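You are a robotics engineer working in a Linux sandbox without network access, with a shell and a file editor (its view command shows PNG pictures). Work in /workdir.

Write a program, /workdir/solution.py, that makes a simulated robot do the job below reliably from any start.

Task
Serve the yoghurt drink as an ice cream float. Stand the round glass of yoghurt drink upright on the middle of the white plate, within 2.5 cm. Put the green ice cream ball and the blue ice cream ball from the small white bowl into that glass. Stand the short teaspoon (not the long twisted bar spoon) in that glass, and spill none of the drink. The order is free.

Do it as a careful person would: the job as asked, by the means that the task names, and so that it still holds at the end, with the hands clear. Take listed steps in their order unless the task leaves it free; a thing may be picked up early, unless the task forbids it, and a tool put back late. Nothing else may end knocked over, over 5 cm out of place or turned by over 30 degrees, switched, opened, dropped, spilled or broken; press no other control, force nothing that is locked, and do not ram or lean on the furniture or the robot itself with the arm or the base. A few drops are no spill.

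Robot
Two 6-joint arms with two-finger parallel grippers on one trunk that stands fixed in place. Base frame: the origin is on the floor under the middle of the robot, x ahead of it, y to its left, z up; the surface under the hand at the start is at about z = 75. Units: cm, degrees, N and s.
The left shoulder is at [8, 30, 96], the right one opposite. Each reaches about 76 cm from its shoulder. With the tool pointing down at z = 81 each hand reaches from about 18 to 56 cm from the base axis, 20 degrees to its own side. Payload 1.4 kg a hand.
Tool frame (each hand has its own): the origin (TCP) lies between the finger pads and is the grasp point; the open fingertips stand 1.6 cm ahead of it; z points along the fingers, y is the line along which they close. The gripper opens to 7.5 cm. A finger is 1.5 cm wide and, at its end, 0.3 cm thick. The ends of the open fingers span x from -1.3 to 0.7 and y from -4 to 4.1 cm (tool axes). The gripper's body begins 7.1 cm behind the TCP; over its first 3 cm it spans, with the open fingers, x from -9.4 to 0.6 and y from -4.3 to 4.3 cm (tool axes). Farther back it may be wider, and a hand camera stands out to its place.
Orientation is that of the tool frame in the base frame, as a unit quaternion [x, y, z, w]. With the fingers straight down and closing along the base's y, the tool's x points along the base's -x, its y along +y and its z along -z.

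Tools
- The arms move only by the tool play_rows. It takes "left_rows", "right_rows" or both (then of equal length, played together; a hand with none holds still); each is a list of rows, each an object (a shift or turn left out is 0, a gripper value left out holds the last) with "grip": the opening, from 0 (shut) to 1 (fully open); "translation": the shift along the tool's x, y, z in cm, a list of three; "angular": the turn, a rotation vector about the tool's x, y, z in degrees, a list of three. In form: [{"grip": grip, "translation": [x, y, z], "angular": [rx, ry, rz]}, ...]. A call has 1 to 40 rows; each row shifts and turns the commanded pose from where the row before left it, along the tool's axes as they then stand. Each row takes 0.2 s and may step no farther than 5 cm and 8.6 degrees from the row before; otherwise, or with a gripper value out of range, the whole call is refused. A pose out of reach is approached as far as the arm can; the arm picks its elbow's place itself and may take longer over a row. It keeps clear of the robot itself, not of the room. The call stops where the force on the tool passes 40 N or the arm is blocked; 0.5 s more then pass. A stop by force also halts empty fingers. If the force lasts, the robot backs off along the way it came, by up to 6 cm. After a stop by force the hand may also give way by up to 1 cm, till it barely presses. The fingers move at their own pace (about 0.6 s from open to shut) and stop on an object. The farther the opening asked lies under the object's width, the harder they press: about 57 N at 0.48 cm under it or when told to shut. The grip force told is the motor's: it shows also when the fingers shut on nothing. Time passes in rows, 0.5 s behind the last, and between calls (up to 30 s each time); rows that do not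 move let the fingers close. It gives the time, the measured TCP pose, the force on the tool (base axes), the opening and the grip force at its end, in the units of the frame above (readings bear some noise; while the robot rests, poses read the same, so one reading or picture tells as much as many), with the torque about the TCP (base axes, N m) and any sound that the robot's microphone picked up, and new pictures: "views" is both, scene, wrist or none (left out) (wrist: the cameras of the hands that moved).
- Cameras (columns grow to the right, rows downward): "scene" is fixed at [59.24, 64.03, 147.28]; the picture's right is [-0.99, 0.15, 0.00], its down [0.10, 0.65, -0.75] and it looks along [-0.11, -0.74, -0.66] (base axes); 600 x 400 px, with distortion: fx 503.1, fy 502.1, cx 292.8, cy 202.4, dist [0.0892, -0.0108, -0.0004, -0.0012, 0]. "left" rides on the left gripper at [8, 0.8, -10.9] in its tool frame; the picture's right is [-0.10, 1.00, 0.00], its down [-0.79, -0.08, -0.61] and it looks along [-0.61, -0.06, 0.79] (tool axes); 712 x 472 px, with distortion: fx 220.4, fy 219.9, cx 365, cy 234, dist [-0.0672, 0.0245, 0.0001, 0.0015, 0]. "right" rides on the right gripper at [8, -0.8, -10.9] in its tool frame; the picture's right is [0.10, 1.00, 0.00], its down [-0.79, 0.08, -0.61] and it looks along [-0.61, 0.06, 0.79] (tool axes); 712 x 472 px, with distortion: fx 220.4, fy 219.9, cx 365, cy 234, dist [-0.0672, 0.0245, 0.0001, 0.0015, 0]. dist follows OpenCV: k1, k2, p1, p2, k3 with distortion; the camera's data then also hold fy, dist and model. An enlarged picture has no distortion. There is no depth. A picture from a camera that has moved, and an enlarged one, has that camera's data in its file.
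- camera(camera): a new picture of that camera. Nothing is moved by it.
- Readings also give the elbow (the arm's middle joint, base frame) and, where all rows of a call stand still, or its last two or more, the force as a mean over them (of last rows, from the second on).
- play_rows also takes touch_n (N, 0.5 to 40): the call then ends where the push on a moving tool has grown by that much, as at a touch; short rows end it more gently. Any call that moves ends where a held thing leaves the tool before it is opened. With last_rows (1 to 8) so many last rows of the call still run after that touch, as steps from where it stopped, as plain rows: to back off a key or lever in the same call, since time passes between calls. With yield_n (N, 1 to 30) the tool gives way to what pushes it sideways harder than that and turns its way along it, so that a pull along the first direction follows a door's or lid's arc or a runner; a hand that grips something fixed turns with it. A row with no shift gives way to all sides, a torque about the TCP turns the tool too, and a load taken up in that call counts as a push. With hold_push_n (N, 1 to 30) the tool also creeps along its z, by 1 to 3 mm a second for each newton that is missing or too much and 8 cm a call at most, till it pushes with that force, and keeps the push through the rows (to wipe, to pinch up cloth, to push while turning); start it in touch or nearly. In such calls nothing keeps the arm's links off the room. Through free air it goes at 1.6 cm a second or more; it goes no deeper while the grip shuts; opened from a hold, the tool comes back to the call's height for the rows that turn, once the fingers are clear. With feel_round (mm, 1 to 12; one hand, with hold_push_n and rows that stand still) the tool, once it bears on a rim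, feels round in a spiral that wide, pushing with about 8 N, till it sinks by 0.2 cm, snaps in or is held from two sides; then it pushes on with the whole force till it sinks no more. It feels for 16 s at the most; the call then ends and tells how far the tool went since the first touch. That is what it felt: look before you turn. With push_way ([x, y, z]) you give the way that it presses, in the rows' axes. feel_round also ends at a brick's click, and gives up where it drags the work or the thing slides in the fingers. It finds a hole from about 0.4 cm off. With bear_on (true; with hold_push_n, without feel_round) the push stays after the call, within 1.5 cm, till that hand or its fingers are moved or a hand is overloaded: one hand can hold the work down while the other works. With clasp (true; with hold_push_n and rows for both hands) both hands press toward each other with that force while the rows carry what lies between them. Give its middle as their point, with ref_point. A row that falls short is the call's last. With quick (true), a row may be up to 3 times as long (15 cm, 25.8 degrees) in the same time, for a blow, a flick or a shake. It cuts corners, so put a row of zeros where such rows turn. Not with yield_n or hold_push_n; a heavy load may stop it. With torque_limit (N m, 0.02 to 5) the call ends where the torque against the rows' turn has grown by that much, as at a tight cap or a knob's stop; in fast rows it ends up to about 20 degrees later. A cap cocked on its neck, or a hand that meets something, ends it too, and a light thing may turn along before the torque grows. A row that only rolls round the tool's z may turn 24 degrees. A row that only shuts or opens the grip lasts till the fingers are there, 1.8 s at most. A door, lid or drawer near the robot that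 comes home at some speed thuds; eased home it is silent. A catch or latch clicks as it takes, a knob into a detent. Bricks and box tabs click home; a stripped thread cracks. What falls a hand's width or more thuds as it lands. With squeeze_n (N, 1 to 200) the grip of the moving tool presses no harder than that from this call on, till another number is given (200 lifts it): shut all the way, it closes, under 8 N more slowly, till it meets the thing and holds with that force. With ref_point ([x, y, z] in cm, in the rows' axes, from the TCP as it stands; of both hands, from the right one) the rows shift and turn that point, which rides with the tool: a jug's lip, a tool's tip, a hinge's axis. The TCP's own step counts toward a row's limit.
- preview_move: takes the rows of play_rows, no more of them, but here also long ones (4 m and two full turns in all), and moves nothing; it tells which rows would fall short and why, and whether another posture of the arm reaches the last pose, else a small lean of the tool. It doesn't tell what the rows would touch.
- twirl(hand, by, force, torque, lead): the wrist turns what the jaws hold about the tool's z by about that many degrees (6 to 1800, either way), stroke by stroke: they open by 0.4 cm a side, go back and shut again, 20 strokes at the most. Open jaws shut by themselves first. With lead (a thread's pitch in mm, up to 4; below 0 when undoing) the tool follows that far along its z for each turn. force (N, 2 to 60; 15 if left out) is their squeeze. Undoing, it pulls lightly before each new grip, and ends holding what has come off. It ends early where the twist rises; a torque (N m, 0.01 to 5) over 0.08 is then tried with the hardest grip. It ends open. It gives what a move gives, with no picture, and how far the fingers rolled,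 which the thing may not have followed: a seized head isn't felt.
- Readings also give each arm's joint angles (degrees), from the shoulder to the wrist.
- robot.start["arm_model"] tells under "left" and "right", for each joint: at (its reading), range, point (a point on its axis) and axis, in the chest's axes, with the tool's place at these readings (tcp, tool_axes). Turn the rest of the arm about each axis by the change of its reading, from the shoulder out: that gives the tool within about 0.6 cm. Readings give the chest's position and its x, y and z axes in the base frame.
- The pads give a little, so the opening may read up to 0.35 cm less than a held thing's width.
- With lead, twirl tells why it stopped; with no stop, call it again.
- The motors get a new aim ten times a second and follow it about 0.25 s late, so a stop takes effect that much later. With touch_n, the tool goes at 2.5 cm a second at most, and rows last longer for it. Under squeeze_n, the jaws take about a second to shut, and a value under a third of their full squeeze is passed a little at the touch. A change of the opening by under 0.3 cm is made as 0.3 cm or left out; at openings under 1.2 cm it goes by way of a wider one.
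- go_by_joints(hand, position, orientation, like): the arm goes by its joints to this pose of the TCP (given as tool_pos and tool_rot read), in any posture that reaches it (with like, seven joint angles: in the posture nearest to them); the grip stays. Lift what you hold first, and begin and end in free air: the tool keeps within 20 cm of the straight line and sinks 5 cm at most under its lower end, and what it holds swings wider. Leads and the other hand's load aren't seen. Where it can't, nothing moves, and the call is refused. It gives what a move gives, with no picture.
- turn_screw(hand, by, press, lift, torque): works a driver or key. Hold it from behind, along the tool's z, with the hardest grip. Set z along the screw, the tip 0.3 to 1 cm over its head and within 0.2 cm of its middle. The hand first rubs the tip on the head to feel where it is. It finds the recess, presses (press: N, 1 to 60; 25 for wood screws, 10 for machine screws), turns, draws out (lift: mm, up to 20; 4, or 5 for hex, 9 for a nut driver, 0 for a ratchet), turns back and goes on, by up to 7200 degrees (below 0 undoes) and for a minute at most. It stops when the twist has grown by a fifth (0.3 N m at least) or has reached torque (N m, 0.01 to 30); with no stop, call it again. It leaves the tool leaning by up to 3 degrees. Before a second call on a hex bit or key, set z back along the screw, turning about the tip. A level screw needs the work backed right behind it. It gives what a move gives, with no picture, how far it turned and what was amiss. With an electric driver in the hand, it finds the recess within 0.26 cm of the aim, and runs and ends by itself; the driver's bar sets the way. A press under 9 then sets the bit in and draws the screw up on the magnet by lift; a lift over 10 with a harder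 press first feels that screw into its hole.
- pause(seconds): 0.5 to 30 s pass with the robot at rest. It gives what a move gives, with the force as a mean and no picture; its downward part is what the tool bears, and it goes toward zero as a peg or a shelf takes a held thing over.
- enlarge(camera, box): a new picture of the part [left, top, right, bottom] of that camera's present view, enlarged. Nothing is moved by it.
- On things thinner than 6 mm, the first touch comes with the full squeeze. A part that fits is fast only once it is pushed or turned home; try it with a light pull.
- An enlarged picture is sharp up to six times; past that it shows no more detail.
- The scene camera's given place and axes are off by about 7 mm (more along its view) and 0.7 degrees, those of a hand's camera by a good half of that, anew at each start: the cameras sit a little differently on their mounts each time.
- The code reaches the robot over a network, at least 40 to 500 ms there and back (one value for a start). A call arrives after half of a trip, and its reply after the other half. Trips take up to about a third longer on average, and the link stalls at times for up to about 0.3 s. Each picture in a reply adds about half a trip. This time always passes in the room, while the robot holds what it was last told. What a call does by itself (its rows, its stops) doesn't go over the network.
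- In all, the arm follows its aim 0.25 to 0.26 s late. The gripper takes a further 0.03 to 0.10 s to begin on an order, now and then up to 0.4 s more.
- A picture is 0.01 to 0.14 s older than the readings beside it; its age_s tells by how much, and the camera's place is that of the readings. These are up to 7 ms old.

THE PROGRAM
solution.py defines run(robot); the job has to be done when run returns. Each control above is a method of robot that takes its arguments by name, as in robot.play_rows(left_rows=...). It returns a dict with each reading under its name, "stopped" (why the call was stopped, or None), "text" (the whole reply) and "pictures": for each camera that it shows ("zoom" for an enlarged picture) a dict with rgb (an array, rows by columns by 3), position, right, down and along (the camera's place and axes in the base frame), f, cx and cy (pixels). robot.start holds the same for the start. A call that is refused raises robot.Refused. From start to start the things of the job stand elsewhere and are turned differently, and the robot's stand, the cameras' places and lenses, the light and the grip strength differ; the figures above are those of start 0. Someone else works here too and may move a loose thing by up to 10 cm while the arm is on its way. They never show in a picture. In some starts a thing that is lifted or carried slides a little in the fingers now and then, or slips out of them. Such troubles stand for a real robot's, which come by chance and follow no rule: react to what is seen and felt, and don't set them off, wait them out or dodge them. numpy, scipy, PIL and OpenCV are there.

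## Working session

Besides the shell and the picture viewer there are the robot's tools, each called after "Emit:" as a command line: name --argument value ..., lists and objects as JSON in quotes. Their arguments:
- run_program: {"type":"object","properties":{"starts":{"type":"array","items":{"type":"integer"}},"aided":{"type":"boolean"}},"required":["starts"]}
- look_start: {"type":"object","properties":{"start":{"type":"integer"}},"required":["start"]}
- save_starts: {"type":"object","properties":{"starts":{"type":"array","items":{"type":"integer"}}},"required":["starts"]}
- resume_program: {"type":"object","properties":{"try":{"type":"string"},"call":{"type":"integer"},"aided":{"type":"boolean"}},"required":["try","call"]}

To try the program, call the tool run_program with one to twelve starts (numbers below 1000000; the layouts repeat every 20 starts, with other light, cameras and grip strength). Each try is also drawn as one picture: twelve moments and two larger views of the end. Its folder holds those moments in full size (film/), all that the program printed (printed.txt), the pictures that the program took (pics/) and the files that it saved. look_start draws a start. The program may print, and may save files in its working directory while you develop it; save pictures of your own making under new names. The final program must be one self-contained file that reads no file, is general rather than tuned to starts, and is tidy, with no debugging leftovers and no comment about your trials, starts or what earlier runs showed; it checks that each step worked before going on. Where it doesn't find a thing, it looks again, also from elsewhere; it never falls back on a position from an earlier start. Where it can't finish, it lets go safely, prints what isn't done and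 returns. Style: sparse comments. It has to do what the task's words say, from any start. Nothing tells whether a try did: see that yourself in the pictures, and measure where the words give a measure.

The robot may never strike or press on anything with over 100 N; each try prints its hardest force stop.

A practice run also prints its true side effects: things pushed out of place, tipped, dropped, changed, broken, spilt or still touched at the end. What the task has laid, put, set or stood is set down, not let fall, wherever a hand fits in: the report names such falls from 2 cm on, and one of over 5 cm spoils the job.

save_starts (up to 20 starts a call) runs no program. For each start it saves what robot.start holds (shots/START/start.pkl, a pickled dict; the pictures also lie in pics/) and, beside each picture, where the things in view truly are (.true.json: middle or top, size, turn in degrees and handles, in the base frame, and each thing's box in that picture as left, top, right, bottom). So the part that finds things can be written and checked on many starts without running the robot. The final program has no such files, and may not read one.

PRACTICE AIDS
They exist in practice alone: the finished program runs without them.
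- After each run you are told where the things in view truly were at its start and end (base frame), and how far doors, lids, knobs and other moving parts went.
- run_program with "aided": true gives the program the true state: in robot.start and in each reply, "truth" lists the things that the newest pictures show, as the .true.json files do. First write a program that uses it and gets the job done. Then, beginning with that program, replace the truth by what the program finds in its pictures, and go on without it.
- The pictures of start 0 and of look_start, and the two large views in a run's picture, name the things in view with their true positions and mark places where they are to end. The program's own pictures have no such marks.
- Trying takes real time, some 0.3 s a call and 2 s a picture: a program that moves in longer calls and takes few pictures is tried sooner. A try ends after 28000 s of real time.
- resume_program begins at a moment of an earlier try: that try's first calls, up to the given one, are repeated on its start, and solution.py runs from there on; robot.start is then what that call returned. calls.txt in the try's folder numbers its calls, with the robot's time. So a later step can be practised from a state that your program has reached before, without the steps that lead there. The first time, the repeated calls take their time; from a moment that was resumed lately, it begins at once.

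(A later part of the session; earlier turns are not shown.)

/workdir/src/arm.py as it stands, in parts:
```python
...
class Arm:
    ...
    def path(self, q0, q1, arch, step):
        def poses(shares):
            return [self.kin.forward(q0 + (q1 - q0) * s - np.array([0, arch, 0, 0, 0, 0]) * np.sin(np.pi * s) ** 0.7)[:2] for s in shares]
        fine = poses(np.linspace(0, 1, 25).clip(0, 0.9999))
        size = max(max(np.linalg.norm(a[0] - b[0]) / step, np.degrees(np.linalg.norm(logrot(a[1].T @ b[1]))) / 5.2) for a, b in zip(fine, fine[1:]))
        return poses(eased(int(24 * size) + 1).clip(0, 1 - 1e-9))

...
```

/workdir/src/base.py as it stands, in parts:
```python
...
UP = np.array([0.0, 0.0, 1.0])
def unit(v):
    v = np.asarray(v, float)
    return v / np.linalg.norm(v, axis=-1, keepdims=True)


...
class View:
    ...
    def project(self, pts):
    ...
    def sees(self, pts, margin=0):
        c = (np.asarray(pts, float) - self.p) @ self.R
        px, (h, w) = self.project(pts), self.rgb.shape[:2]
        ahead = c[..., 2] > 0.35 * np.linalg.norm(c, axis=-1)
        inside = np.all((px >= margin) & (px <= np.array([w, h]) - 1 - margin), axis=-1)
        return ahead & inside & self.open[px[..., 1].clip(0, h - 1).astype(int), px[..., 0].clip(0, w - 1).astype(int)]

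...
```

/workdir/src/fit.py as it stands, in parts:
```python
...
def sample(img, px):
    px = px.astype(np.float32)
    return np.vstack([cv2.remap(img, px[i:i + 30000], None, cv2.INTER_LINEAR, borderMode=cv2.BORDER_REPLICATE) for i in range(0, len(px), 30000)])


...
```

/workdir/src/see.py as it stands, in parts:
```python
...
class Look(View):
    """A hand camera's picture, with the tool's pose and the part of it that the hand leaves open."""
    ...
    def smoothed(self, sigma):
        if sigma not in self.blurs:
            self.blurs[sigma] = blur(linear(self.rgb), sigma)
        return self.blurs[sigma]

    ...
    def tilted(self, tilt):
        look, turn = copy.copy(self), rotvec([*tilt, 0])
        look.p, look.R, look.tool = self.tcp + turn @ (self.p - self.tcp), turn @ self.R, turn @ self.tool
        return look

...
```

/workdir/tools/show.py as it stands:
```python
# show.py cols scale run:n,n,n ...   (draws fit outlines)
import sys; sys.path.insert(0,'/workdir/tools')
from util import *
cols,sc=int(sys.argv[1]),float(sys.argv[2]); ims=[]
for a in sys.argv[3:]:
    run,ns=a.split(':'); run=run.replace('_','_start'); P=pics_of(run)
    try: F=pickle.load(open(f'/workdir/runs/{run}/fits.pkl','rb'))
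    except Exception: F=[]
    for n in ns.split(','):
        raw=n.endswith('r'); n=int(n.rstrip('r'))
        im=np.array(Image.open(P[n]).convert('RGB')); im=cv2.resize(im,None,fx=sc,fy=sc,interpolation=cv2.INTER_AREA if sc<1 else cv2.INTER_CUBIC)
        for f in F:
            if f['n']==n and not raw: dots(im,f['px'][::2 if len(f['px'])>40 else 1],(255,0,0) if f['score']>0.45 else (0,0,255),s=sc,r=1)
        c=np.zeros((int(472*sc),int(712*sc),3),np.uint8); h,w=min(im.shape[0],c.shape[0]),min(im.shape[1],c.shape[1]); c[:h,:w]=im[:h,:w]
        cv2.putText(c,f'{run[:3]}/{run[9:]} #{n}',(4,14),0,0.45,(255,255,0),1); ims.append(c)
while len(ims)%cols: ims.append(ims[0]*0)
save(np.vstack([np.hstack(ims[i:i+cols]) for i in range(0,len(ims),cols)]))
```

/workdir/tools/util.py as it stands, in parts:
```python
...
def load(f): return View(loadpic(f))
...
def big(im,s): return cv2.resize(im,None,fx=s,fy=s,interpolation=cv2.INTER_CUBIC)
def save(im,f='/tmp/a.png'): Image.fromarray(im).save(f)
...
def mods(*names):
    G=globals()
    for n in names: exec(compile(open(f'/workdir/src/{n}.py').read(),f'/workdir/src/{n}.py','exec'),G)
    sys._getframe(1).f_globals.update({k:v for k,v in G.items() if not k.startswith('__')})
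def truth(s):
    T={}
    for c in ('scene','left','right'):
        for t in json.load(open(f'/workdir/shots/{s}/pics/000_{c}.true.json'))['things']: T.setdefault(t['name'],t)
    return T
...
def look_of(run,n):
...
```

```bash
cd /workdir && for s in 1 2 3 4 6 7 9 11 15 16 19; do echo "== $s"; cat runs/011_start$s/printed.txt | cut -c1-200; done
```

```text
== 1
trying again: the teaspoon was missed
trying again: the blue ball is out of reach
trying again: the blue ball is out of reach
trying again: the blue ball is out of reach
trying again: the blue ball is out of reach
trying again: the blue ball is out of reach
not done: the blue ball is not seen in the glass
[190 301s] spent {'play_rows': (136, 1299), 'camera': (54, 134)} 1488
== 2
trying again: the green ball is not where it was
trying again: the green ball is not where it was
trying again: the green ball is not where it was
trying again: the green ball is not where it was
trying again: the green ball is not where it was
trying again: the green ball is not where it was
trying again: the teaspoon is not where it was
trying again: the teaspoon was missed
the teaspoon is not there yet: the right arm stopped: stopped in row 11 (right hand): the held thing left the tool; the commanded pose is now the measured one
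not done: the green ball is not seen in the glass
[204 420s] spent {'play_rows': (143, 1824), 'camera': (60, 235), 'pause': (1, 7)} 2132
== 3
trying again: the teaspoon was missed
trying again: the teaspoon was missed
trying again: the left arm stopped: stopped in row 2 (left hand): the force on the tool passed its limit at 40 N (the readings are from after the stop); the commanded pose is now the measured one
trying again: the left arm stopped: stopped in row 3 (left hand): the force on the tool passed its limit at 40 N (the readings are from after the stop); the commanded pose is now the measured one
trying again: the teaspoon was missed
trying again: the teaspoon was missed
not done: the teaspoon is not seen in the glass
[215 348s] spent {'play_rows': (157, 1327), 'camera': (56, 146), 'pause': (2, 13)} 1551
== 4
the glass is not there yet: it did not come to stand
[160 241s] spent {'play_rows': (119, 1216), 'camera': (41, 98)} 1356
== 6
[192 314s] spent {'play_rows': (141, 2101), 'camera': (51, 145)} 2306
== 7
trying again: the right arm fell short
the right arm fell short
trying again: the right arm fell short
the right arm fell short
trying again: the right arm fell short
the right arm fell short
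trying again: the right arm fell short
the right arm fell short
trying again: the right arm fell short
trying again: the right arm fell short
the right arm fell short
not done: the teaspoon is not seen in the glass
[179 371s] spent {'play_rows': (126, 1322), 'camera': (42, 105), 'pause': (11, 70)} 1561
== 9
trying again: the green ball is not where it was
trying again: the green ball was missed
trying again: the green ball is out of reach
trying again: the green ball is out of reach
trying again: the green ball is out of reach
trying again: the green ball is out of reach
trying again: the blue ball is not where it was
trying again: the blue ball is not where it was
trying again: the blue ball is not where it was
trying again: the blue ball is not where it was
trying again: the blue ball is not where it was
trying again: the blue ball is not where it was
not done: the green ball is not seen in the glass
not done: the blue ball is not seen in the glass
[186 319s] spent {'play_rows': (132, 1468), 'camera': (54, 143)} 1687
== 11
the teaspoon is not there yet: the left arm stopped: stopped in row 11 (left hand): the held thing left the tool; the commanded pose is now the measured one
[153 249s] spent {'play_rows': (111, 1009), 'camera': (41, 103), 'pause': (1, 7)} 1162
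== 15
[189 311s] spent {'play_rows': (142, 1555), 'camera': (47, 137)} 1738
== 16
the teaspoon is not there yet: the glass has moved
the teaspoon is not there yet: the glass has moved
[222 341s] spent {'play_rows': (169, 1845), 'camera': (53, 136)} 2035
== 19
the teaspoon is not there yet: the glass has moved
the teaspoon is not there yet: the glass has moved
the teaspoon is not there yet: the glass has moved
[225 369s] spent {'play_rows': (170, 1942), 'camera': (55, 150)} 2151
```

```bash
cd /workdir && cat /tmp/t15.py; cat /tmp/t8.py; for s in 0 1 2 3 4 6 7 11 15 16 19; do echo -n "$s: "; grep 'fit spoon' runs/011_start$s/moves.txt | head -3 | cut -d' ' -f1 | tr -d '[' | tr '\n' ' '; echo; done; python3 - <<'E'
import sys; sys.path.insert(0,'tools')
from util import *
for s in range(20):
    T=truth(s)
    print(s,{k:(np.round(T[k]['centre'][:2],1).tolist(), T[k].get('yaw')) for k in ('teaspoon','mug','side plate','small bowl') if k in T})
E
```

```text
import sys; sys.path.insert(0,'/workdir/tools')
from util import *
mods('base','find','fit','see','arm','room')
ims=[]
for run,n in [('011_3',101),('011_3',135),('011_3',181),('011_0',102),('011_16',103),('011_15',105)]:
    L,F=look_of(run,n); f=F[0]
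    r=Room(); T=f['truth']
    for k in ('plate','bowl','glass'): r.at[k]=np.r_[T[k]['centre'][:2],75.]
    r.map_clutter(L,f['foot'],rotvec(np.radians(f['heading'])*UP)[:,0])
    im=L.rgb.copy()
    if r.clutter:
        plan,d=r.clutter
        i,j=np.nonzero(d==0); dots(im,L.project(np.c_[plan.x[i],plan.y[j],75+0*i])[::7],(255,0,0),r=0)
    ims.append(im)
save(cv2.resize(np.vstack([np.hstack(ims[:3]),np.hstack(ims[3:])]),None,fx=0.85,fy=0.85,interpolation=cv2.INTER_AREA))
T=truth(3)
for k,v in T.items(): print(k,{a:b for a,b in v.items() if a not in('name','box')})
import sys; sys.path.insert(0,'/workdir/tools')
import util
from util import *
import time
mods('find','fit','see','arm','room','job')
import itertools; util.itertools=itertools
MSG=[]
util.log=lambda *a: MSG.append(' '.join(str(x) for x in a))
class Fake: pass
for s in range(int(sys.argv[1]),20,2):
    st=pickle.load(open(f'/workdir/shots/{s}/start.pkl','rb')); T={}
    for k in (s,s+20,s+40):
        for n,t in truth(k).items(): T.setdefault(n,t)
    r=Fake(); r.start=st; J=Job(r); t0=time.time(); MSG.clear()
    for a in J.arms: a.parked=True
    at=J.room.at
    for n,m in (('plate','side plate'),('bowl','small bowl'),('glass','round glass')): at[n]=np.r_[T[m]['centre'][:2],75.]
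    arm,p,R=J.vantage(at['plate'],17,12); out=f'{s} plate {arm.side[0]}{np.degrees(np.arccos(-R[2,2])):.0f}'
    arm,R,grip=J.glass_grasp(at['glass']); arm.p=at['glass']+grip; arm.width=6.8
    arm.R=R; g=HeldGlass.__new__(HeldGlass); g.arm=arm; g.origin=at.pop('glass'); g.foot=-R.T@grip; g.axis=R.T@UP; g.unread=np.eye(3)
    yaw,h=J.glass_route(g,at['plate']+0.6*UP); end=at['plate']+0.6*UP+grip
    out+=f" | glass {arm.side[0]} pitch {np.degrees(np.arccos(-R[2,2])):.0f} head {yaw:.0f} (az {heading(at['plate']-arm.base):.0f}) rise {h-end[2]:.1f}"
    at['glass']=at['plate']+0.6*UP
    for c in ('green','blue'): at[c]=np.array(T[c+' ice cream ball']['centre'],float)
    t1=time.time()
    for c in ('green','blue'):
        J.ball_grasp(c); del at[c]
    t2=time.time()
    t=T['teaspoon']; c=np.r_[t['centre'][:2],75.]; w=rotvec(np.radians(t['yaw'])*UP)[:,0]
    pl=J.spoon_plan(c,w)
    if pl: out+=f" | spoon {pl[0].side[0]} slant {pl[2]} bank {np.degrees(pl[1][2,1]):.0f}"
    else:
        def stop(*a): raise Trouble('x')
        J.pick_spoon=stop
        try: J.turn_spoon(c,w)
        except Trouble as e: out+=' | '+str(e)
    print(out,f't {t1-t0:.1f} {t2-t1:.1f} {time.time()-t2:.1f}','::',' ; '.join(m.replace('ball grasp','') for m in MSG),flush=True)
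0: 102 104 106 
1: 101 103 105 
2: 123 125 127 
3: 101 103 105 
4: 109 111 113 
6: 102 104 106 
7: 99 104 113 
11: 100 102 104 
15: 105 107 109 
16: 103 105 107 
19: 101 103 105 
0 {'teaspoon': ([36.2, 20.2], 24.0), 'mug': ([42.0, 34.5], 110.0), 'side plate': ([34.6, 2.8], 99.0), 'small bowl': ([34.0, -24.0], -90.0)}
1 {'teaspoon': ([40.9, 9.7], -74.0), 'mug': ([42.0, 29.5], 110.0), 'side plate': ([39.3, -7.4], 88.0), 'small bowl': ([34.0, -29.0], -90.0)}
2 {'teaspoon': ([42.2, 17.7], 167.0), 'mug': ([42.0, 34.5], 110.0), 'side plate': ([26.8, -4.8], -89.0), 'small bowl': ([34.0, -24.0], -90.0)}
3 {'teaspoon': ([33.9, 23.6], -167.0), 'mug': ([47.0, 34.5], 110.0), 'side plate': ([37.0, -3.1], -155.0), 'small bowl': ([39.0, -24.0], -90.0)}
4 {'teaspoon': ([25.3, 13.3], -161.0), 'mug': ([42.0, 34.5], 110.0), 'side plate': ([44.4, -6.0], 84.0), 'small bowl': ([34.0, -24.0], -90.0)}
5 {'teaspoon': ([31.4, 21.7], -84.0), 'mug': ([42.0, 34.5], 110.0), 'side plate': ([47.7, -2.7], 10.0), 'small bowl': ([34.0, -24.0], -90.0)}
6 {'teaspoon': ([36.7, 25.5], 106.0), 'mug': ([42.0, 44.5], 110.0), 'side plate': ([25.7, 3.1], -83.0), 'small bowl': ([34.0, -14.0], -90.0)}
7 {'teaspoon': ([43.7, 13.6], -61.0), 'mug': ([47.0, 34.5], 110.0), 'side plate': ([41.7, -7.0], 13.0), 'small bowl': ([39.0, -24.0], -90.0)}
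8 {'teaspoon': ([29.4, 15.6], -85.0), 'mug': ([42.0, 24.5], 110.0), 'side plate': ([31.1, -16.3], 92.0), 'small bowl': ([34.0, -34.0], -90.0)}
9 {'teaspoon': ([24.7, 15.3], -130.0), 'mug': ([23.0, 43.5], 155.0), 'side plate': ([46.5, 14.2], -161.0), 'small bowl': ([58.7, -3.5], -45.0)}
10 {'teaspoon': ([44.6, 27.1], 165.0), 'mug': ([42.0, 44.5], 110.0), 'side plate': ([25.4, 2.5], 179.0), 'small bowl': ([34.0, -14.0], -90.0)}
11 {'teaspoon': ([21.8, -1.6], -85.0), 'mug': ([42.0, 29.5], 110.0), 'side plate': ([34.0, -10.0], -90.0), 'small bowl': ([34.0, -29.0], -90.0)}
12 {'teaspoon': ([33.2, 24.2], -142.0), 'mug': ([42.0, 44.5], 110.0), 'side plate': ([26.4, 7.6], -98.0), 'small bowl': ([34.0, -14.0], -90.0)}
13 {'teaspoon': ([38.5, 32.0], 165.0), 'mug': ([42.0, 44.5], 110.0), 'side plate': ([33.0, 7.6], 86.0), 'small bowl': ([34.0, -14.0], -90.0)}
14 {'teaspoon': ([24.2, 15.3], -152.0), 'mug': ([42.0, 29.5], 110.0), 'side plate': ([27.4, -4.3], 16.0), 'small bowl': ([34.0, -29.0], -90.0)}
15 {'teaspoon': ([29.4, 31.4], 9.0), 'mug': ([42.0, 44.5], 110.0), 'side plate': ([37.6, 4.3], 179.0), 'small bowl': ([34.0, -14.0], -90.0)}
16 {'teaspoon': ([27.1, 23.3], 58.0), 'mug': ([42.0, 39.5], 110.0), 'side plate': ([41.2, 2.1], -13.0), 'small bowl': ([34.0, -19.0], -90.0)}
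17 {'teaspoon': ([31.3, 25.1], -70.0), 'mug': ([42.0, 44.5], 110.0), 'side plate': ([31.0, 3.1], 80.0), 'small bowl': ([34.0, -14.0], -90.0)}
18 {'teaspoon': ([44.1, 17.1], -156.0), 'mug': ([42.0, 34.5], 110.0), 'side plate': ([34.0, -5.0], -90.0), 'small bowl': ([34.0, -24.0], -90.0)}
19 {'teaspoon': ([46.3, 7.4], -173.0), 'mug': ([42.0, 34.5], 110.0), 'side plate': ([25.7, -0.1], -87.0), 'small bowl': ([34.0, -24.0], -90.0)}
```

```bash
cd /workdir && python3 tools/show.py 3 0.75 011_0:102r 011_1:101r 011_2:123r 011_3:101r 011_4:109r 011_7:99r 011_11:100r 011_15:105r 011_19:101r
```

```text
(no output)
```

View /tmp/a.png

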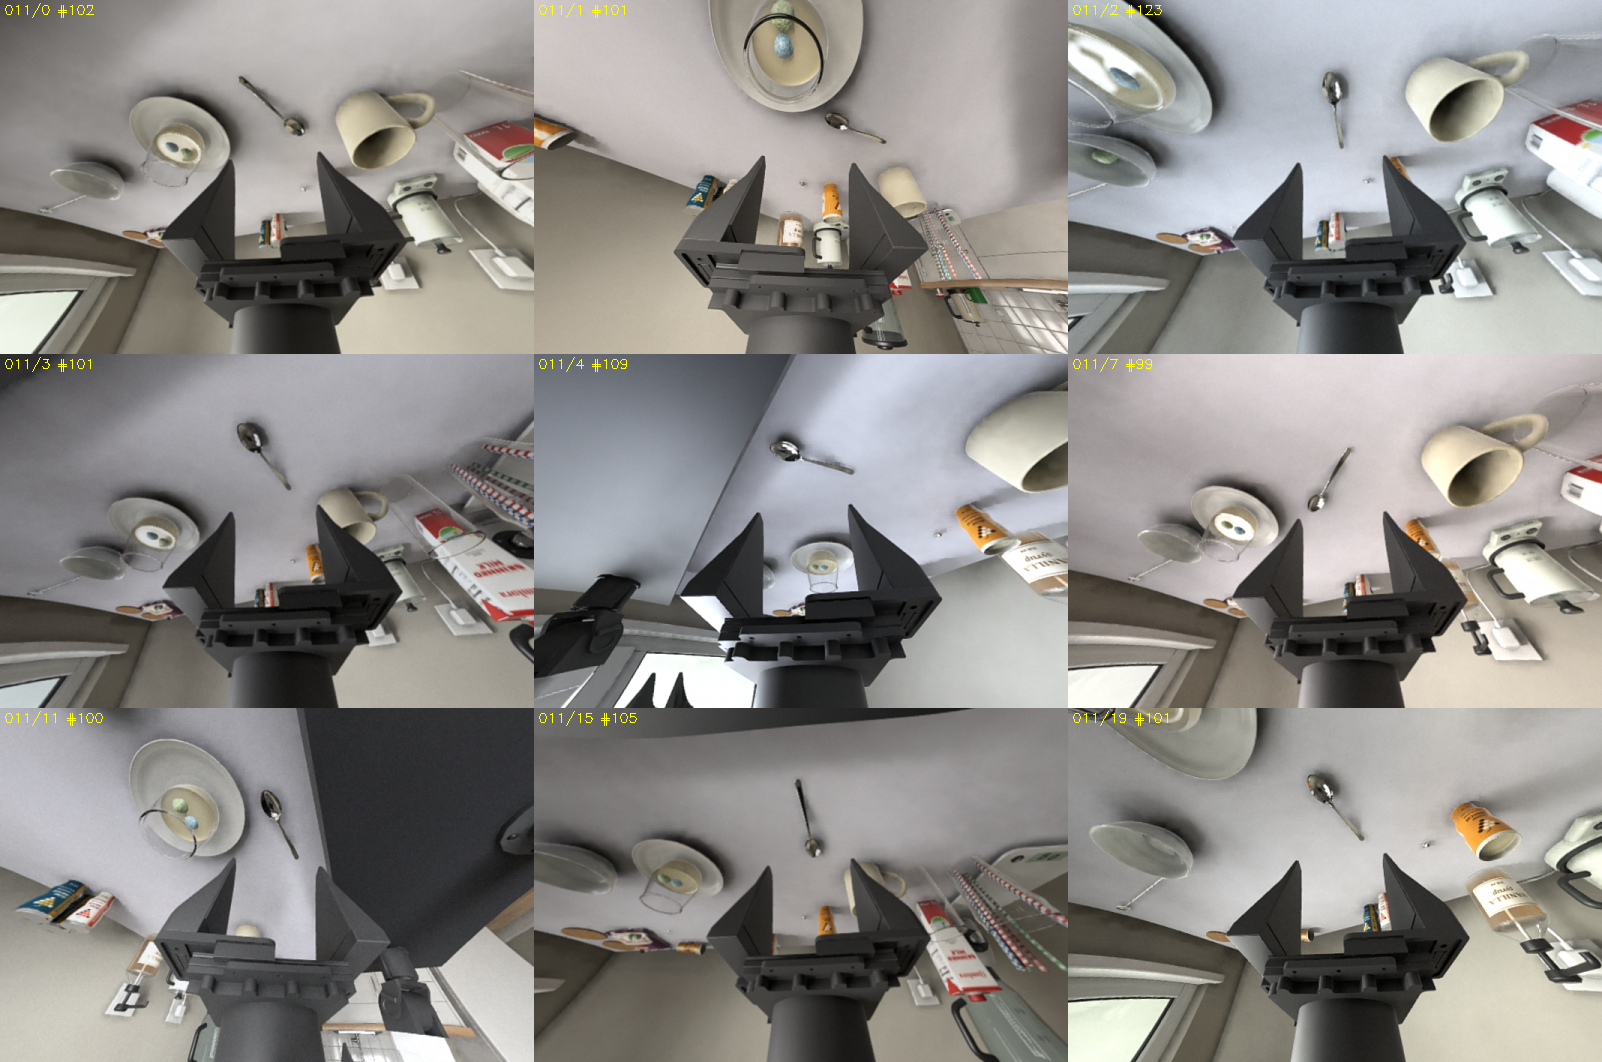

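```bash
cd /workdir && awk '/ball grasp/{f=1} f' runs/011_start9/moves.txt | cut -c1-200 | head -60; echo ======; awk '/ball grasp/{f=1} f' runs/011_start2/moves.txt | cut -c1-200 | head -14; grep -h 'ball grasp' runs/011_start*/moves.txt | cut -d' ' -f3- | sort | uniq | head -50
```

```text
[54 81s] ball grasp right -0.69 z [ 0.21  0.45 -0.87] x [ 0.13 -0.89 -0.43]
    . 55 r n=14 p=[59.38 -5.61 87.88] lag=[-0.12  0.16  0.25] [-0.2 -0.2 -0.2] F=[-12.3, -3.7, -1.0] w=3.6 0.1  
[56 89s] fit bowl [59.08 -3.83 75.29] tilt [-0.4 -1.5] score 0.59  d=[ 0.38 -0.33  0.29] tcp [59.51 -5.63 87.89]
[56 89s] fit green [60.   -5.72 77.  ] tilt [0. 0.] score 0.75 0.78 d=[ 0.6  -0.02  0.3 ] tcp [59.51 -5.63 87.89]
[56 89s] fit blue [58.31 -1.71 77.  ] tilt [0. 0.] score 0.72 0.76 d=[ 0.31 -0.31  0.3 ] tcp [59.51 -5.63 87.89]
    . 57 r n=6 p=[59.97 -6.13 81.48] lag=[0.05 0.24 0.79] [-0.1 -0.8 -0.2] F=[3.9, 1.3, 1.6] w=3.6 0.1  
    . 58 r n=1 p=[59.69 -6.26 80.59] lag=[-0.06  0.19  0.45] [-0.3 -0.4 -0.2] F=[-3.1, -0.4, 1.0] w=3.6 0.1  
[59 93s] fit bowl [59.08 -3.85 75.01] tilt [-1.4 -0.3] score 0.56  d=[ 0.38 -0.35  0.01] tcp [59.81 -6.26 80.59]
[59 93s] fit green [59.82 -4.9  76.71] tilt [0. 0.] score 0.16 0.75 d=[0.42 0.8  0.01] tcp [59.81 -6.26 80.59]
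[59 93s] fit blue [58.57 -1.16 76.71] tilt [0. 0.] score 0.06 0.36 d=[0.57 0.24 0.01] tcp [59.81 -6.26 80.59]
[59 93s] trouble the green ball is not where it was
    . 60 r n=8 p=[59.62 -6.4  86.51] lag=[-0.13  0.05 -1.04] [-0.7  0.7 -0.1] F=[-1.0, 0.2, -2.2] w=3.6 0.1  
    . 61 r n=14 p=[54.13 -6.44 88.23] lag=[ 0.09 -0.11 -0.77] [-0.   0.8  0.2] F=[4.7, 1.5, -0.5] w=7.49 0.1  
[62 100s] fit bowl [58.61 -3.59 75.3 ] tilt [-1.  -3.2] score 0.63  d=[-0.09 -0.09  0.3 ] tcp [54.11 -6.48 88.2 ]
[62 100s] fit green [59.68 -5.59 77.01] tilt [0. 0.] score 0.73 0.68 d=[0.28 0.11 0.31] tcp [54.11 -6.48 88.2 ]
[62 100s] fit blue [57.87 -1.6  77.01] tilt [0. 0.] score 0.72 0.83 d=[-0.13 -0.2   0.31] tcp [54.11 -6.48 88.2 ]
[62 100s] ball grasp right -0.76 z [ 0.34  0.03 -0.94] x [ 0.54 -0.83  0.17]
    . 63 r n=20 p=[59.47 -5.82 87.92] lag=[ 0.06 -0.12  0.05] [ 0.6  0.  -0.7] F=[1.0, 0.2, 0.9] w=3.6 0.0  
[64 109s] fit bowl [59.09 -3.4  75.19] tilt [ 0.8 -3.5] score 0.63  d=[0.39 0.1  0.19] tcp [59.55 -5.75 87.97]
[64 109s] fit green [60.05 -5.35 76.89] tilt [0. 0.] score 0.89 0.64 d=[0.65 0.35 0.19] tcp [59.55 -5.75 87.97]
[64 109s] fit blue [58.4  -1.33 76.88] tilt [0. 0.] score 0.79 0.7 d=[0.4  0.07 0.18] tcp [59.55 -5.75 87.97]
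    . 65 r n=6 p=[59.83 -5.36 81.65] lag=[ 0.15 -0.    0.77] [ 0.7 -0.4 -0.4] F=[-1.3, -2.0, 1.2] w=3.6 0.0  
    . 66 r n=1 p=[59.65 -5.46 80.67] lag=[0.05 0.02 0.51] [ 0.6 -0.1 -0.4] F=[-2.1, -1.4, 1.1] w=3.6 0.1  
[67 113s] fit bowl [59.02 -3.54 74.59] tilt [-2.4 -2.2] score 0.61  d=[ 0.32 -0.04 -0.41] tcp [59.76 -5.39 80.7 ]
[67 113s] fit green [59.86 -5.63 76.32] tilt [0. 0.] score 0.77 0.53 d=[ 0.46  0.07 -0.38] tcp [59.76 -5.39 80.7 ]
[67 113s] fit blue [58.2  -1.63 76.29] tilt [0. 0.] score 0.64 0.63 d=[ 0.2  -0.23 -0.41] tcp [59.76 -5.39 80.7 ]
    . 68 r n=8 p=[60.01 -5.29 78.42] lag=[0.49 0.43 1.76] [ 1.1 -1.3 -0.1] F=[5.2, 3.7, 3.6] w=3.6 0.1  
    . 70 r n=6 p=[59.86 -5.49 77.45] lag=[0.34 0.23 0.79] [ 0.4 -0.9  0.1] F=[-6.3, -3.0, 1.8] w=0.0 0.1  
[70 121s] trouble the green ball was missed
    . 71 r n=11 p=[59.39 -5.87 86.13] lag=[-0.13 -0.15 -1.08] [-0.8  0.9  0. ] F=[-4.1, -3.1, -2.6] w=0.0 0.1  
    . 72 r n=19 p=[ 30.08 -15.64 102.43] lag=[ 0.41  0.07 -0.19] [-0.3  0.   0.1] F=[1.6, 1.3, 1.5] w=0.0 0.1  
    . 73 r n=16 p=[ 23.85 -51.11 102.55] lag=[ 0.08  0.07 -0.07] [-0.3  0.3  0.1] F=[1.3, 0.0, 0.3] w=0.0 0.0  
    . 74 l n=14 p=[ 31.97  20.17 102.59] lag=[ 0.14  0.   -0.04] [0.  0.1 0.2] F=[1.6, 1.0, 0.3] w=7.49 0.0  
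    . 75 l n=6 p=[42.26 16.36 92.02] lag=[-0.03  0.17  0.45] [-0.1 -0.3  0.2] F=[-4.6, 0.8, -0.4] w=7.49 0.1  
[76 137s] fit glass [46.81 14.37 75.38] tilt [ 0.4 -1.8] score 0.63  d=[ 0.51 -0.03 -0.22] tcp [42.23 16.32 91.98]
[76 137s] afloat [0.0, 0.0] handle 0.72 ['glass']
[76 137s] fit plate [46.74 14.11 74.68] tilt [-0.4  0.4] score 0.78  d=[ 0.24 -0.09 -0.32] tcp [42.23 16.32 91.98]
[76 137s] off the middle [0.07 0.26 0.7 ]
    . 77 l n=6 p=[ 31.79  20.26 102.2 ] lag=[-0.04  0.09 -0.43] [0.4 0.8 0.1] F=[-0.9, 1.1, -2.5] w=7.49 0.2  
    . 78 l n=14 p=[ 23.7   51.07 102.72] lag=[-0.07 -0.1   0.09] [ 0.3  0.2 -0.2] F=[1.0, -0.1, -1.0] w=7.49 0.1  
    . 79 r n=15 p=[ 30.58 -17.75 102.46] lag=[-0.16 -0.09 -0.16] [ 0.1  0.4 -0.1] F=[0.9, -0.9, -0.2] w=0.0 0.1  
    . 80 r n=11 p=[53.67 -6.07 89.19] lag=[-0.33 -0.02  0.19] [ 0.   0.2 -0.1] F=[-8.1, -4.5, -1.6] w=7.46 0.1  
[81 150s] fit bowl [59.   -3.19 74.85] tilt [-0.1 -2.8] score 0.58  d=[ 0.3   0.21 -0.15] tcp [53.67 -6.14 89.19]
[81 150s] fit green [57.22 -1.51 76.54] tilt [0. 0.] score 0.72 0.86 d=[ 0.42 -0.01 -0.16] tcp [53.67 -6.14 89.19]
[81 150s] fit blue [56.48 -3.73 76.51] tilt [0. 0.] score 0.58 0.57 d=[ 0.38 -0.03 -0.19] tcp [53.67 -6.14 89.19]
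[81 150s] trouble the green ball is out of reach
    . 82 r n=1 p=[53.88 -5.8  89.17] lag=[-0.1  -0.07  0.17] [ 0.1 -0.1 -0.2] F=[-7.8, -4.1, -2.8] w=7.46 0.0  
[83 154s] fit bowl [58.9  -2.96 74.85] tilt [ 0.2 -2.9] score 0.59  d=[ 0.2   0.44 -0.15] tcp [53.87 -5.81 89.16]
[83 154s] fit green [57.12 -1.26 76.55] tilt [0. 0.] score 0.71 0.84 d=[ 0.32  0.24 -0.15] tcp [53.87 -5.81 89.16]
[83 154s] fit blue [56.4  -3.5  76.53] tilt [0. 0.] score 0.61 0.6 d=[ 0.3   0.2  -0.17] tcp [53.87 -5.81 89.16]
[83 154s] trouble the green ball is out of reach
    . 84 r n=1 p=[54.03 -5.61 89.23] lag=[ 0.14 -0.09  0.23] [ 0.2 -0.3 -0.4] F=[-3.5, -1.9, -1.1] w=7.46 0.0  
[85 158s] fit bowl [58.9  -3.01 74.84] tilt [-0.1 -2.9] score 0.58  d=[ 0.2   0.39 -0.16] tcp [54.04 -5.71 89.21]
[85 158s] fit green [57.15 -1.31 76.55] tilt [0. 0.] score 0.69 0.82 d=[ 0.35  0.19 -0.15] tcp [54.04 -5.71 89.21]
[85 158s] fit blue [56.4  -3.57 76.52] tilt [0. 0.] score 0.57 0.57 d=[ 0.3   0.13 -0.18] tcp [54.04 -5.71 89.21]
[85 158s] trouble the green ball is out of reach
    . 86 r n=1 p=[53.98 -5.62 89.23] lag=[ 0.09 -0.05  0.23] [ 0.2 -0.3 -0.3] F=[-6.6, -2.9, -1.6] w=7.46 0.1  
[87 161s] fit bowl [58.87 -2.92 74.85] tilt [ 0.2 -2.8] score 0.58  d=[ 0.17  0.48 -0.15] tcp [53.99 -5.67 89.21]
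[87 161s] fit green [57.09 -1.21 76.54] tilt [0. 0.] score 0.73 0.84 d=[ 0.29  0.29 -0.16] tcp [53.99 -5.67 89.21]
[87 161s] fit blue [56.34 -3.49 76.52] tilt [0. 0.] score 0.57 0.58 d=[ 0.24  0.21 -0.18] tcp [53.99 -5.67 89.21]
======
[51 96s] ball grasp right 0.1 z [ 0.13  0.32 -0.94] x [-0.37 -0.87 -0.34]
    . 52 r n=11 p=[ 33.42 -27.06  87.65] lag=[ 0.05 -0.12  0.01] [-0.1 -0.2 -0.2] F=[-3.1, 0.1, -0.3] w=3.6 0.1  
[53 101s] fit bowl [ 33.94 -24.27  74.86] tilt [1.3 0.1] score 0.65  d=[-0.06 -0.27 -0.14] tcp [ 33.31 -27.17  87.64]
[53 101s] fit green [ 32.97 -26.19  76.55] tilt [0. 0.] score 0.75 0.79 d=[-0.03 -0.19 -0.15] tcp [ 33.31 -27.17  87.64]
[53 101s] fit blue [ 34.84 -22.51  76.56] tilt [0. 0.] score 0.74 0.76 d=[-0.16 -0.51 -0.14] tcp [ 33.31 -27.17  87.64]
    . 54 r n=6 p=[ 32.93 -26.66  80.82] lag=[ 0.17 -0.2   0.28] [-0.  -0.3 -0. ] F=[0.5, -0.2, 2.3] w=3.6 0.1  
[55 105s] fit bowl [ 33.84 -24.19  74.99] tilt [ 2.  -0.5] score 0.6  d=[-0.16 -0.19 -0.01] tcp [ 32.8  -26.75  80.79]
[55 105s] fit green [ 33.26 -25.29  76.69] tilt [0. 0.] score 0.17 0.75 d=[ 0.26  0.71 -0.01] tcp [ 32.8  -26.75  80.79]
[55 105s] fit blue [ 34.81 -22.31  76.67] tilt [0. 0.] score 0.63 0.66 d=[-0.19 -0.31 -0.03] tcp [ 32.8  -26.75  80.79]
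[55 105s] trouble the green ball is not where it was
    . 56 r n=8 p=[ 32.35 -26.61  87.22] lag=[-0.41 -0.15 -0.5 ] [-0.1  0.8 -0.1] F=[-0.7, -0.5, -2.4] w=3.6 0.1  
    . 57 r n=11 p=[ 30.46 -24.93  89.31] lag=[-0.33 -0.1  -0.35] [0.3 0.6 0.1] F=[1.3, -0.3, -0.6] w=7.5 0.1  
[58 112s] fit bowl [ 34.25 -24.12  75.31] tilt [ 1.4 -1.9] score 0.61  d=[ 0.25 -0.12  0.31] tcp [ 30.42 -24.92  89.3 ]
[58 112s] fit green [ 33.53 -26.19  77.02] tilt [0. 0.] score 0.79 0.71 d=[ 0.53 -0.19  0.32] tcp [ 30.42 -24.92  89.3 ]
ball grasp right -0.69 z [ 0.21  0.45 -0.87] x [ 0.13 -0.89 -0.43]
ball grasp right -0.71 z [ 0.34  0.37 -0.87] x [-0.7  -0.51 -0.49]
ball grasp right -0.76 z [ 0.34  0.03 -0.94] x [ 0.54 -0.83  0.17]
ball grasp right -0.76 z [ 0.34  0.37 -0.87] x [-0.8  -0.37 -0.47]
ball grasp right -0.79 z [ 0.44  0.23 -0.87] x [-0.77 -0.4  -0.5 ]
ball grasp right 0.1 z [ 0.09  0.15 -0.98] x [-0.38 -0.91 -0.17]
ball grasp right 0.1 z [ 0.13  0.32 -0.94] x [-0.37 -0.87 -0.34]
ball grasp right 0.11 z [ 0.21  0.27 -0.94] x [-0.42 -0.84 -0.34]
ball grasp right 0.12 z [ 0.23  0.25 -0.94] x [-0.34 -0.88 -0.32]
ball grasp right 0.13 z [ 0.17  0.02 -0.98] x [-0.53 -0.84 -0.11]
ball grasp right 0.13 z [ 0.17  0.03 -0.98] x [-0.51 -0.85 -0.11]
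ball grasp right 0.15 z [ 0.13  0.32 -0.94] x [-0.36 -0.87 -0.34]
ball grasp right 0.15 z [ 0.18  0.29 -0.94] x [-0.33 -0.88 -0.34]
ball grasp right 0.16 z [ 0.23  0.25 -0.94] x [-0.34 -0.88 -0.32]
ball grasp right 0.16 z [ 0.23  0.25 -0.94] x [-0.35 -0.88 -0.32]
ball grasp right 0.16 z [ 0.3   0.16 -0.94] x [-0.48 -0.82 -0.3 ]
ball grasp right 0.17 z [ 0.03  0.17 -0.98] x [-0.36 -0.92 -0.17]
ball grasp right 0.21 z [ 0.2   0.27 -0.94] x [-0.56 -0.75 -0.34]
ball grasp right 0.22 z [ 0.19  0.28 -0.94] x [-0.38 -0.86 -0.34]
ball grasp right 0.23 z [ 0.1   0.33 -0.94] x [-0.58 -0.75 -0.32]
ball grasp right 0.24 z [ 0.12  0.32 -0.94] x [-0.34 -0.87 -0.34]
ball grasp right 0.27 z [ 0.12  0.32 -0.94] x [-0.34 -0.88 -0.34]
ball grasp right 0.27 z [ 0.24  0.24 -0.94] x [-0.37 -0.87 -0.32]
ball grasp right 0.28 z [ 0.19  0.29 -0.94] x [-0.52 -0.78 -0.34]
ball grasp right 0.3 z [ 0.15  0.31 -0.94] x [-0.56 -0.76 -0.34]
ball grasp right 0.31 z [ 0.15  0.31 -0.94] x [-0.55 -0.76 -0.34]
ball grasp right 0.32 z [ 0.2   0.27 -0.94] x [-0.41 -0.85 -0.34]
ball grasp right 0.33 z [ 0.2   0.28 -0.94] x [-0.54 -0.77 -0.34]
ball grasp right 0.37 z [ 0.09  0.33 -0.94] x [-0.56 -0.76 -0.32]
ball grasp right 0.41 z [ 0.12  0.32 -0.94] x [-0.34 -0.88 -0.34]
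```

```bash
cd /workdir && cat > /tmp/rod_data.py <<'E'
import sys,re; sys.path.insert(0,'/workdir/tools')
from util import *
mods('base','find','fit','see')
D=[]
for d in sorted(glob.glob('/workdir/runs/011_start*')):
    run=os.path.basename(d)
    for l in open(d+'/moves.txt'):
        m=re.match(r'\[(\d+) \d+s\] afloat',l)
        if m:
            n=int(m.group(1)); L,F=look_of(run,n)
            f=max((f for f in F if f['name']=='glass'),key=lambda f:f['score'])
            t=f['truth']['spoon']; g=f['truth']['glass']
            pos=bool(t and t['tilt']>40 and t['tilt']<140 and np.hypot(t['centre'][0]-g['centre'][0],t['centre'][1]-g['centre'][1])<4 and t['centre'][2]<84)
            L=L.tilted(f['tilt'])
            D.append((run,n,pos,L.rgb,L.p,L.R,L.K,L.dist,L.open,L.tool,L.tcp,f['foot']))
            if pos: print(run,n,t['centre'],t['tilt'],t['yaw'],g['centre'])
pickle.dump(D,open('/tmp/rod.pkl','wb')); print(len(D),sum(d[2] for d in D))
ims=[]
for run,n,pos,rgb,p,R,K,dist,op,tool,tcp,foot in D:
    if pos:
        L=View.__new__(View); L.p,L.R,L.K,L.dist=p,R,K,dist
        c=L.project(foot+[0,0,7]).astype(int); im=np.pad(rgb,((200,200),(200,200),(0,0)))[c[1]+200-90:c[1]+200+90,c[0]+200-100:c[0]+200+100]
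        im=big(im,2); cv2.putText(im,f'{run[9:]} #{n}',(4,14),0,0.5,(255,255,0),1); ims.append(im)
while len(ims)%4: ims.append(ims[0]*0)
save(np.vstack([np.hstack(ims[i:i+4]) for i in range(0,len(ims),4)]))
E
python3 /tmp/rod_data.py
```

```text
011_start0 151 [35.1, 2.0, 82.0] 60 113.0 [34.6, 2.7, 80.2]
011_start1 169 [39.3, -8.0, 82.0] 60 131.0 [38.8, -7.3, 80.2]
011_start1 171 [39.3, -8.0, 82.0] 60 131.0 [38.8, -7.3, 80.2]
011_start15 185 [36.9, 4.6, 82.0] 62 166.0 [36.2, 5.3, 80.2]
011_start15 187 [36.9, 4.6, 82.0] 62 166.0 [36.2, 5.3, 80.2]
011_start16 220 [41.8, 1.6, 82.0] 61 96.0 [41.3, 2.4, 80.2]
011_start4 158 [44.8, -6.5, 82.1] 93 158.0 [44.2, -6.0, 80.2]
011_start6 153 [24.7, 3.8, 82.0] 60 116.0 [24.0, 4.4, 80.2]
011_start6 155 [24.7, 3.8, 82.0] 60 116.0 [24.0, 4.4, 80.2]
011_start6 190 [25.6, 1.7, 82.0] 61 113.0 [25.3, 2.4, 80.2]
011_start9 184 [46.1, 15.4, 82.0] 61 -66.0 [46.1, 14.5, 80.2]
54 11
```

View /tmp/a.png

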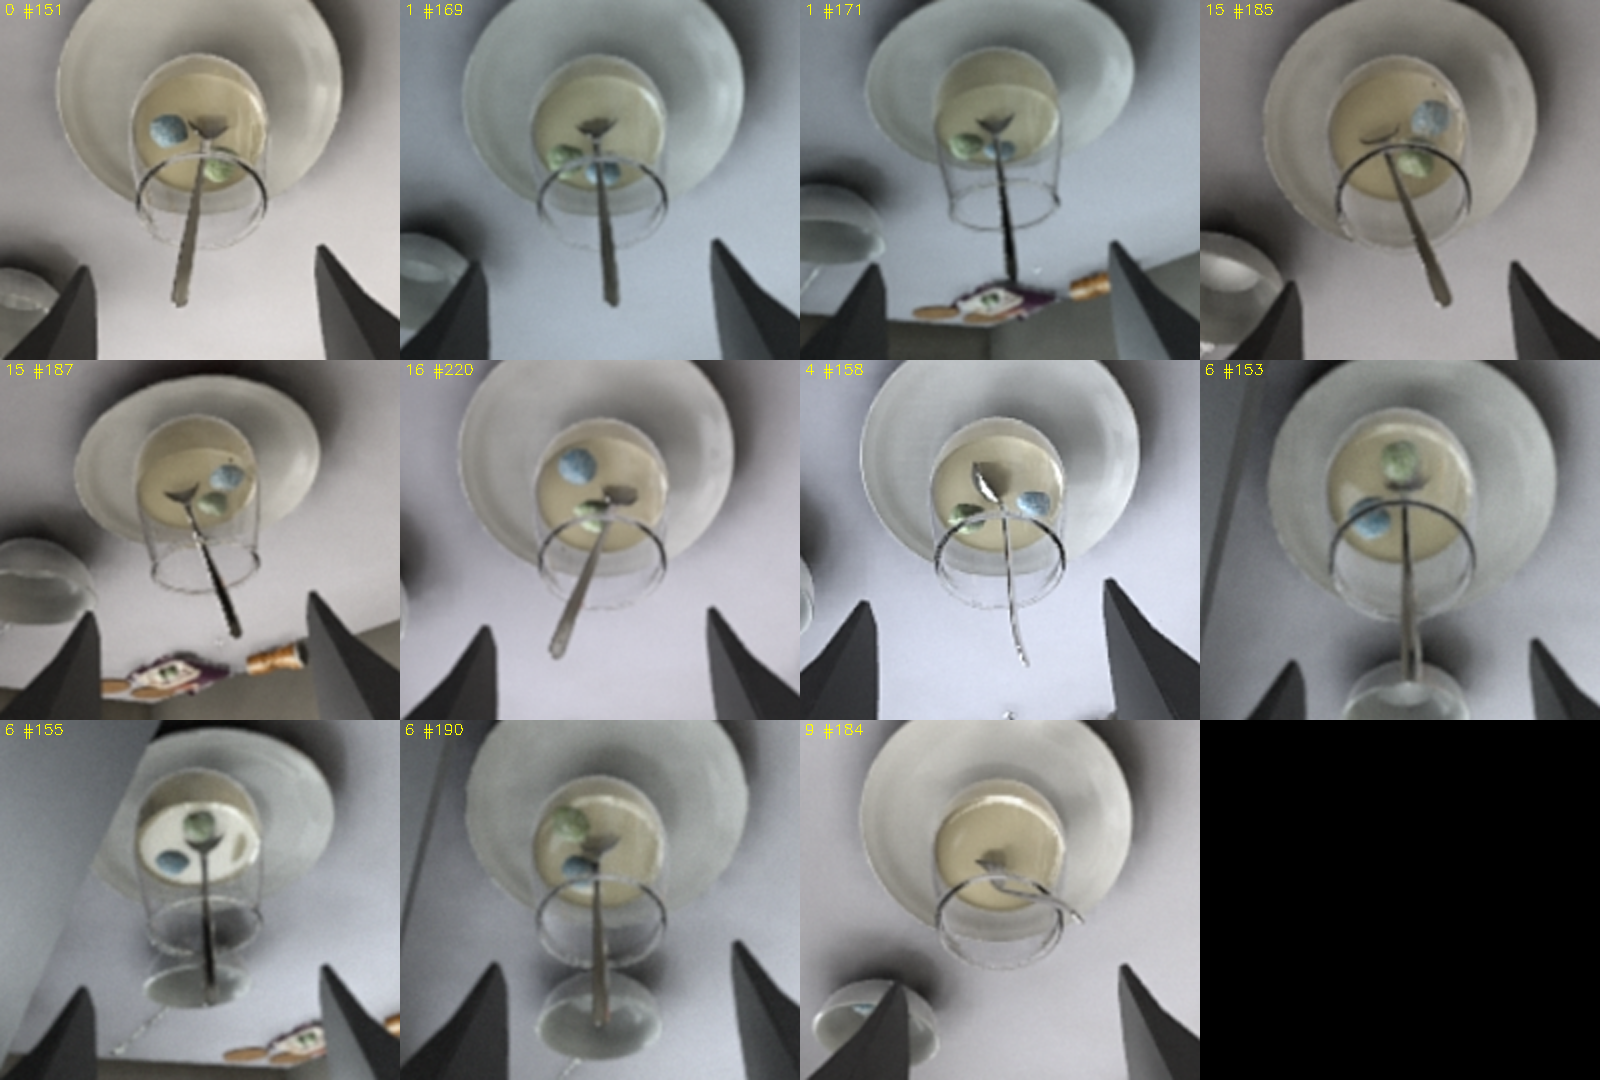

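```bash
cd /workdir && cat > /tmp/rod.py <<'E'
import sys,re; sys.path.insert(0,'/workdir/tools')
from util import *
mods('base','find','fit','see')
D=pickle.load(open('/tmp/rod.pkl','rb'))
def handle(self, foot, pct=20, sc=0.07):
    z = np.linspace(5.0, 12.6, 39)
    a, b, r, s = np.random.default_rng(0).uniform(size=(4, 8000))
    low = np.c_[np.cos(2 * np.pi * a), np.sin(2 * np.pi * a), 0 * a] * (1.8 * np.sqrt(r))[:, None] + DRINK_H * UP
    high = np.c_[np.cos(2 * np.pi * b), np.sin(2 * np.pi * b), 0 * b] * (2.0 + 1.2 * s)[:, None] + RIM_H * UP
    pts = foot + low[:, None] + (high - low)[:, None] * ((z - DRINK_H) / (RIM_H - DRINK_H))[:, None]
    px, img = self.project(pts), self.smoothed(0.7)
    t = px[:, -1] - px[:, 0]
    normal = unit(t)[:, None, ::-1] * [1, -1]
    ridge=0
    for sh in (-1,0,1):
        q=px+sh*normal
        middle = sample(img, q)
        for w in (2.5,5.5):
            left, right = (middle - sample(img, q + side * normal) for side in (w, -w))
            ridge=np.maximum(ridge,np.sqrt((left * right).sum(-1).clip(0))/np.maximum(middle[...,0],0.5))
    ridge=ridge*self.sees(pts,6)
    sc=np.percentile(ridge,pct,axis=1)*(np.linalg.norm(t,axis=1)>35)
    k=sc.argmax()
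    return float(sc[k]),px[k]
for pct in (12,20,30):
  R=[]
  for run,n,pos,rgb,p,Rm,K,dist,op,tool,tcp,foot in D:
    L=Look.__new__(Look); L.rgb,L.p,L.R,L.K,L.dist,L.open,L.tool,L.tcp,L.blurs=rgb,p,Rm,K,dist,op,tool,tcp,{}
    v,px=handle(L,foot,pct); R.append((pos,round(v,3),run[9:],n))
  print(pct,'pos',[r[1:] for r in sorted(R) if r[0]]); print('neg',[r[1:] for r in sorted(R)[::-1] if not r[0]][:8])
E
python3 /tmp/rod.py
```

```text
12 pos [(0.098, '9', 184), (0.265, '6', 190), (0.266, '4', 158), (0.293, '16', 220), (0.307, '6', 153), (0.403, '6', 155), (0.473, '15', 187), (0.539, '0', 151), (0.647, '1', 169), (0.724, '15', 185), (0.983, '1', 171)]
neg [(0.162, '19', 95), (0.147, '3', 133), (0.147, '3', 116), (0.144, '7', 93), (0.142, '11', 49), (0.141, '1', 95), (0.139, '11', 94), (0.138, '6', 73)]
20 pos [(0.137, '9', 184), (0.294, '4', 158), (0.383, '6', 190), (0.397, '16', 220), (0.437, '6', 155), (0.612, '0', 151), (0.614, '6', 153), (0.711, '1', 169), (0.913, '15', 185), (0.992, '15', 187), (1.113, '1', 171)]
neg [(0.239, '6', 73), (0.195, '19', 95), (0.176, '19', 73), (0.176, '11', 94), (0.167, '19', 52), (0.166, '3', 116), (0.163, '6', 96), (0.16, '7', 93)]
30 pos [(0.179, '9', 184), (0.397, '4', 158), (0.427, '6', 190), (0.45, '6', 155), (0.539, '16', 220), (0.649, '6', 153), (0.66, '0', 151), (0.938, '1', 169), (0.938, '15', 185), (1.283, '15', 187), (1.406, '1', 171)]
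neg [(0.388, '11', 94), (0.371, '11', 49), (0.299, '6', 73), (0.27, '11', 73), (0.247, '19', 95), (0.223, '16', 52), (0.222, '19', 73), (0.22, '16', 97)]
```

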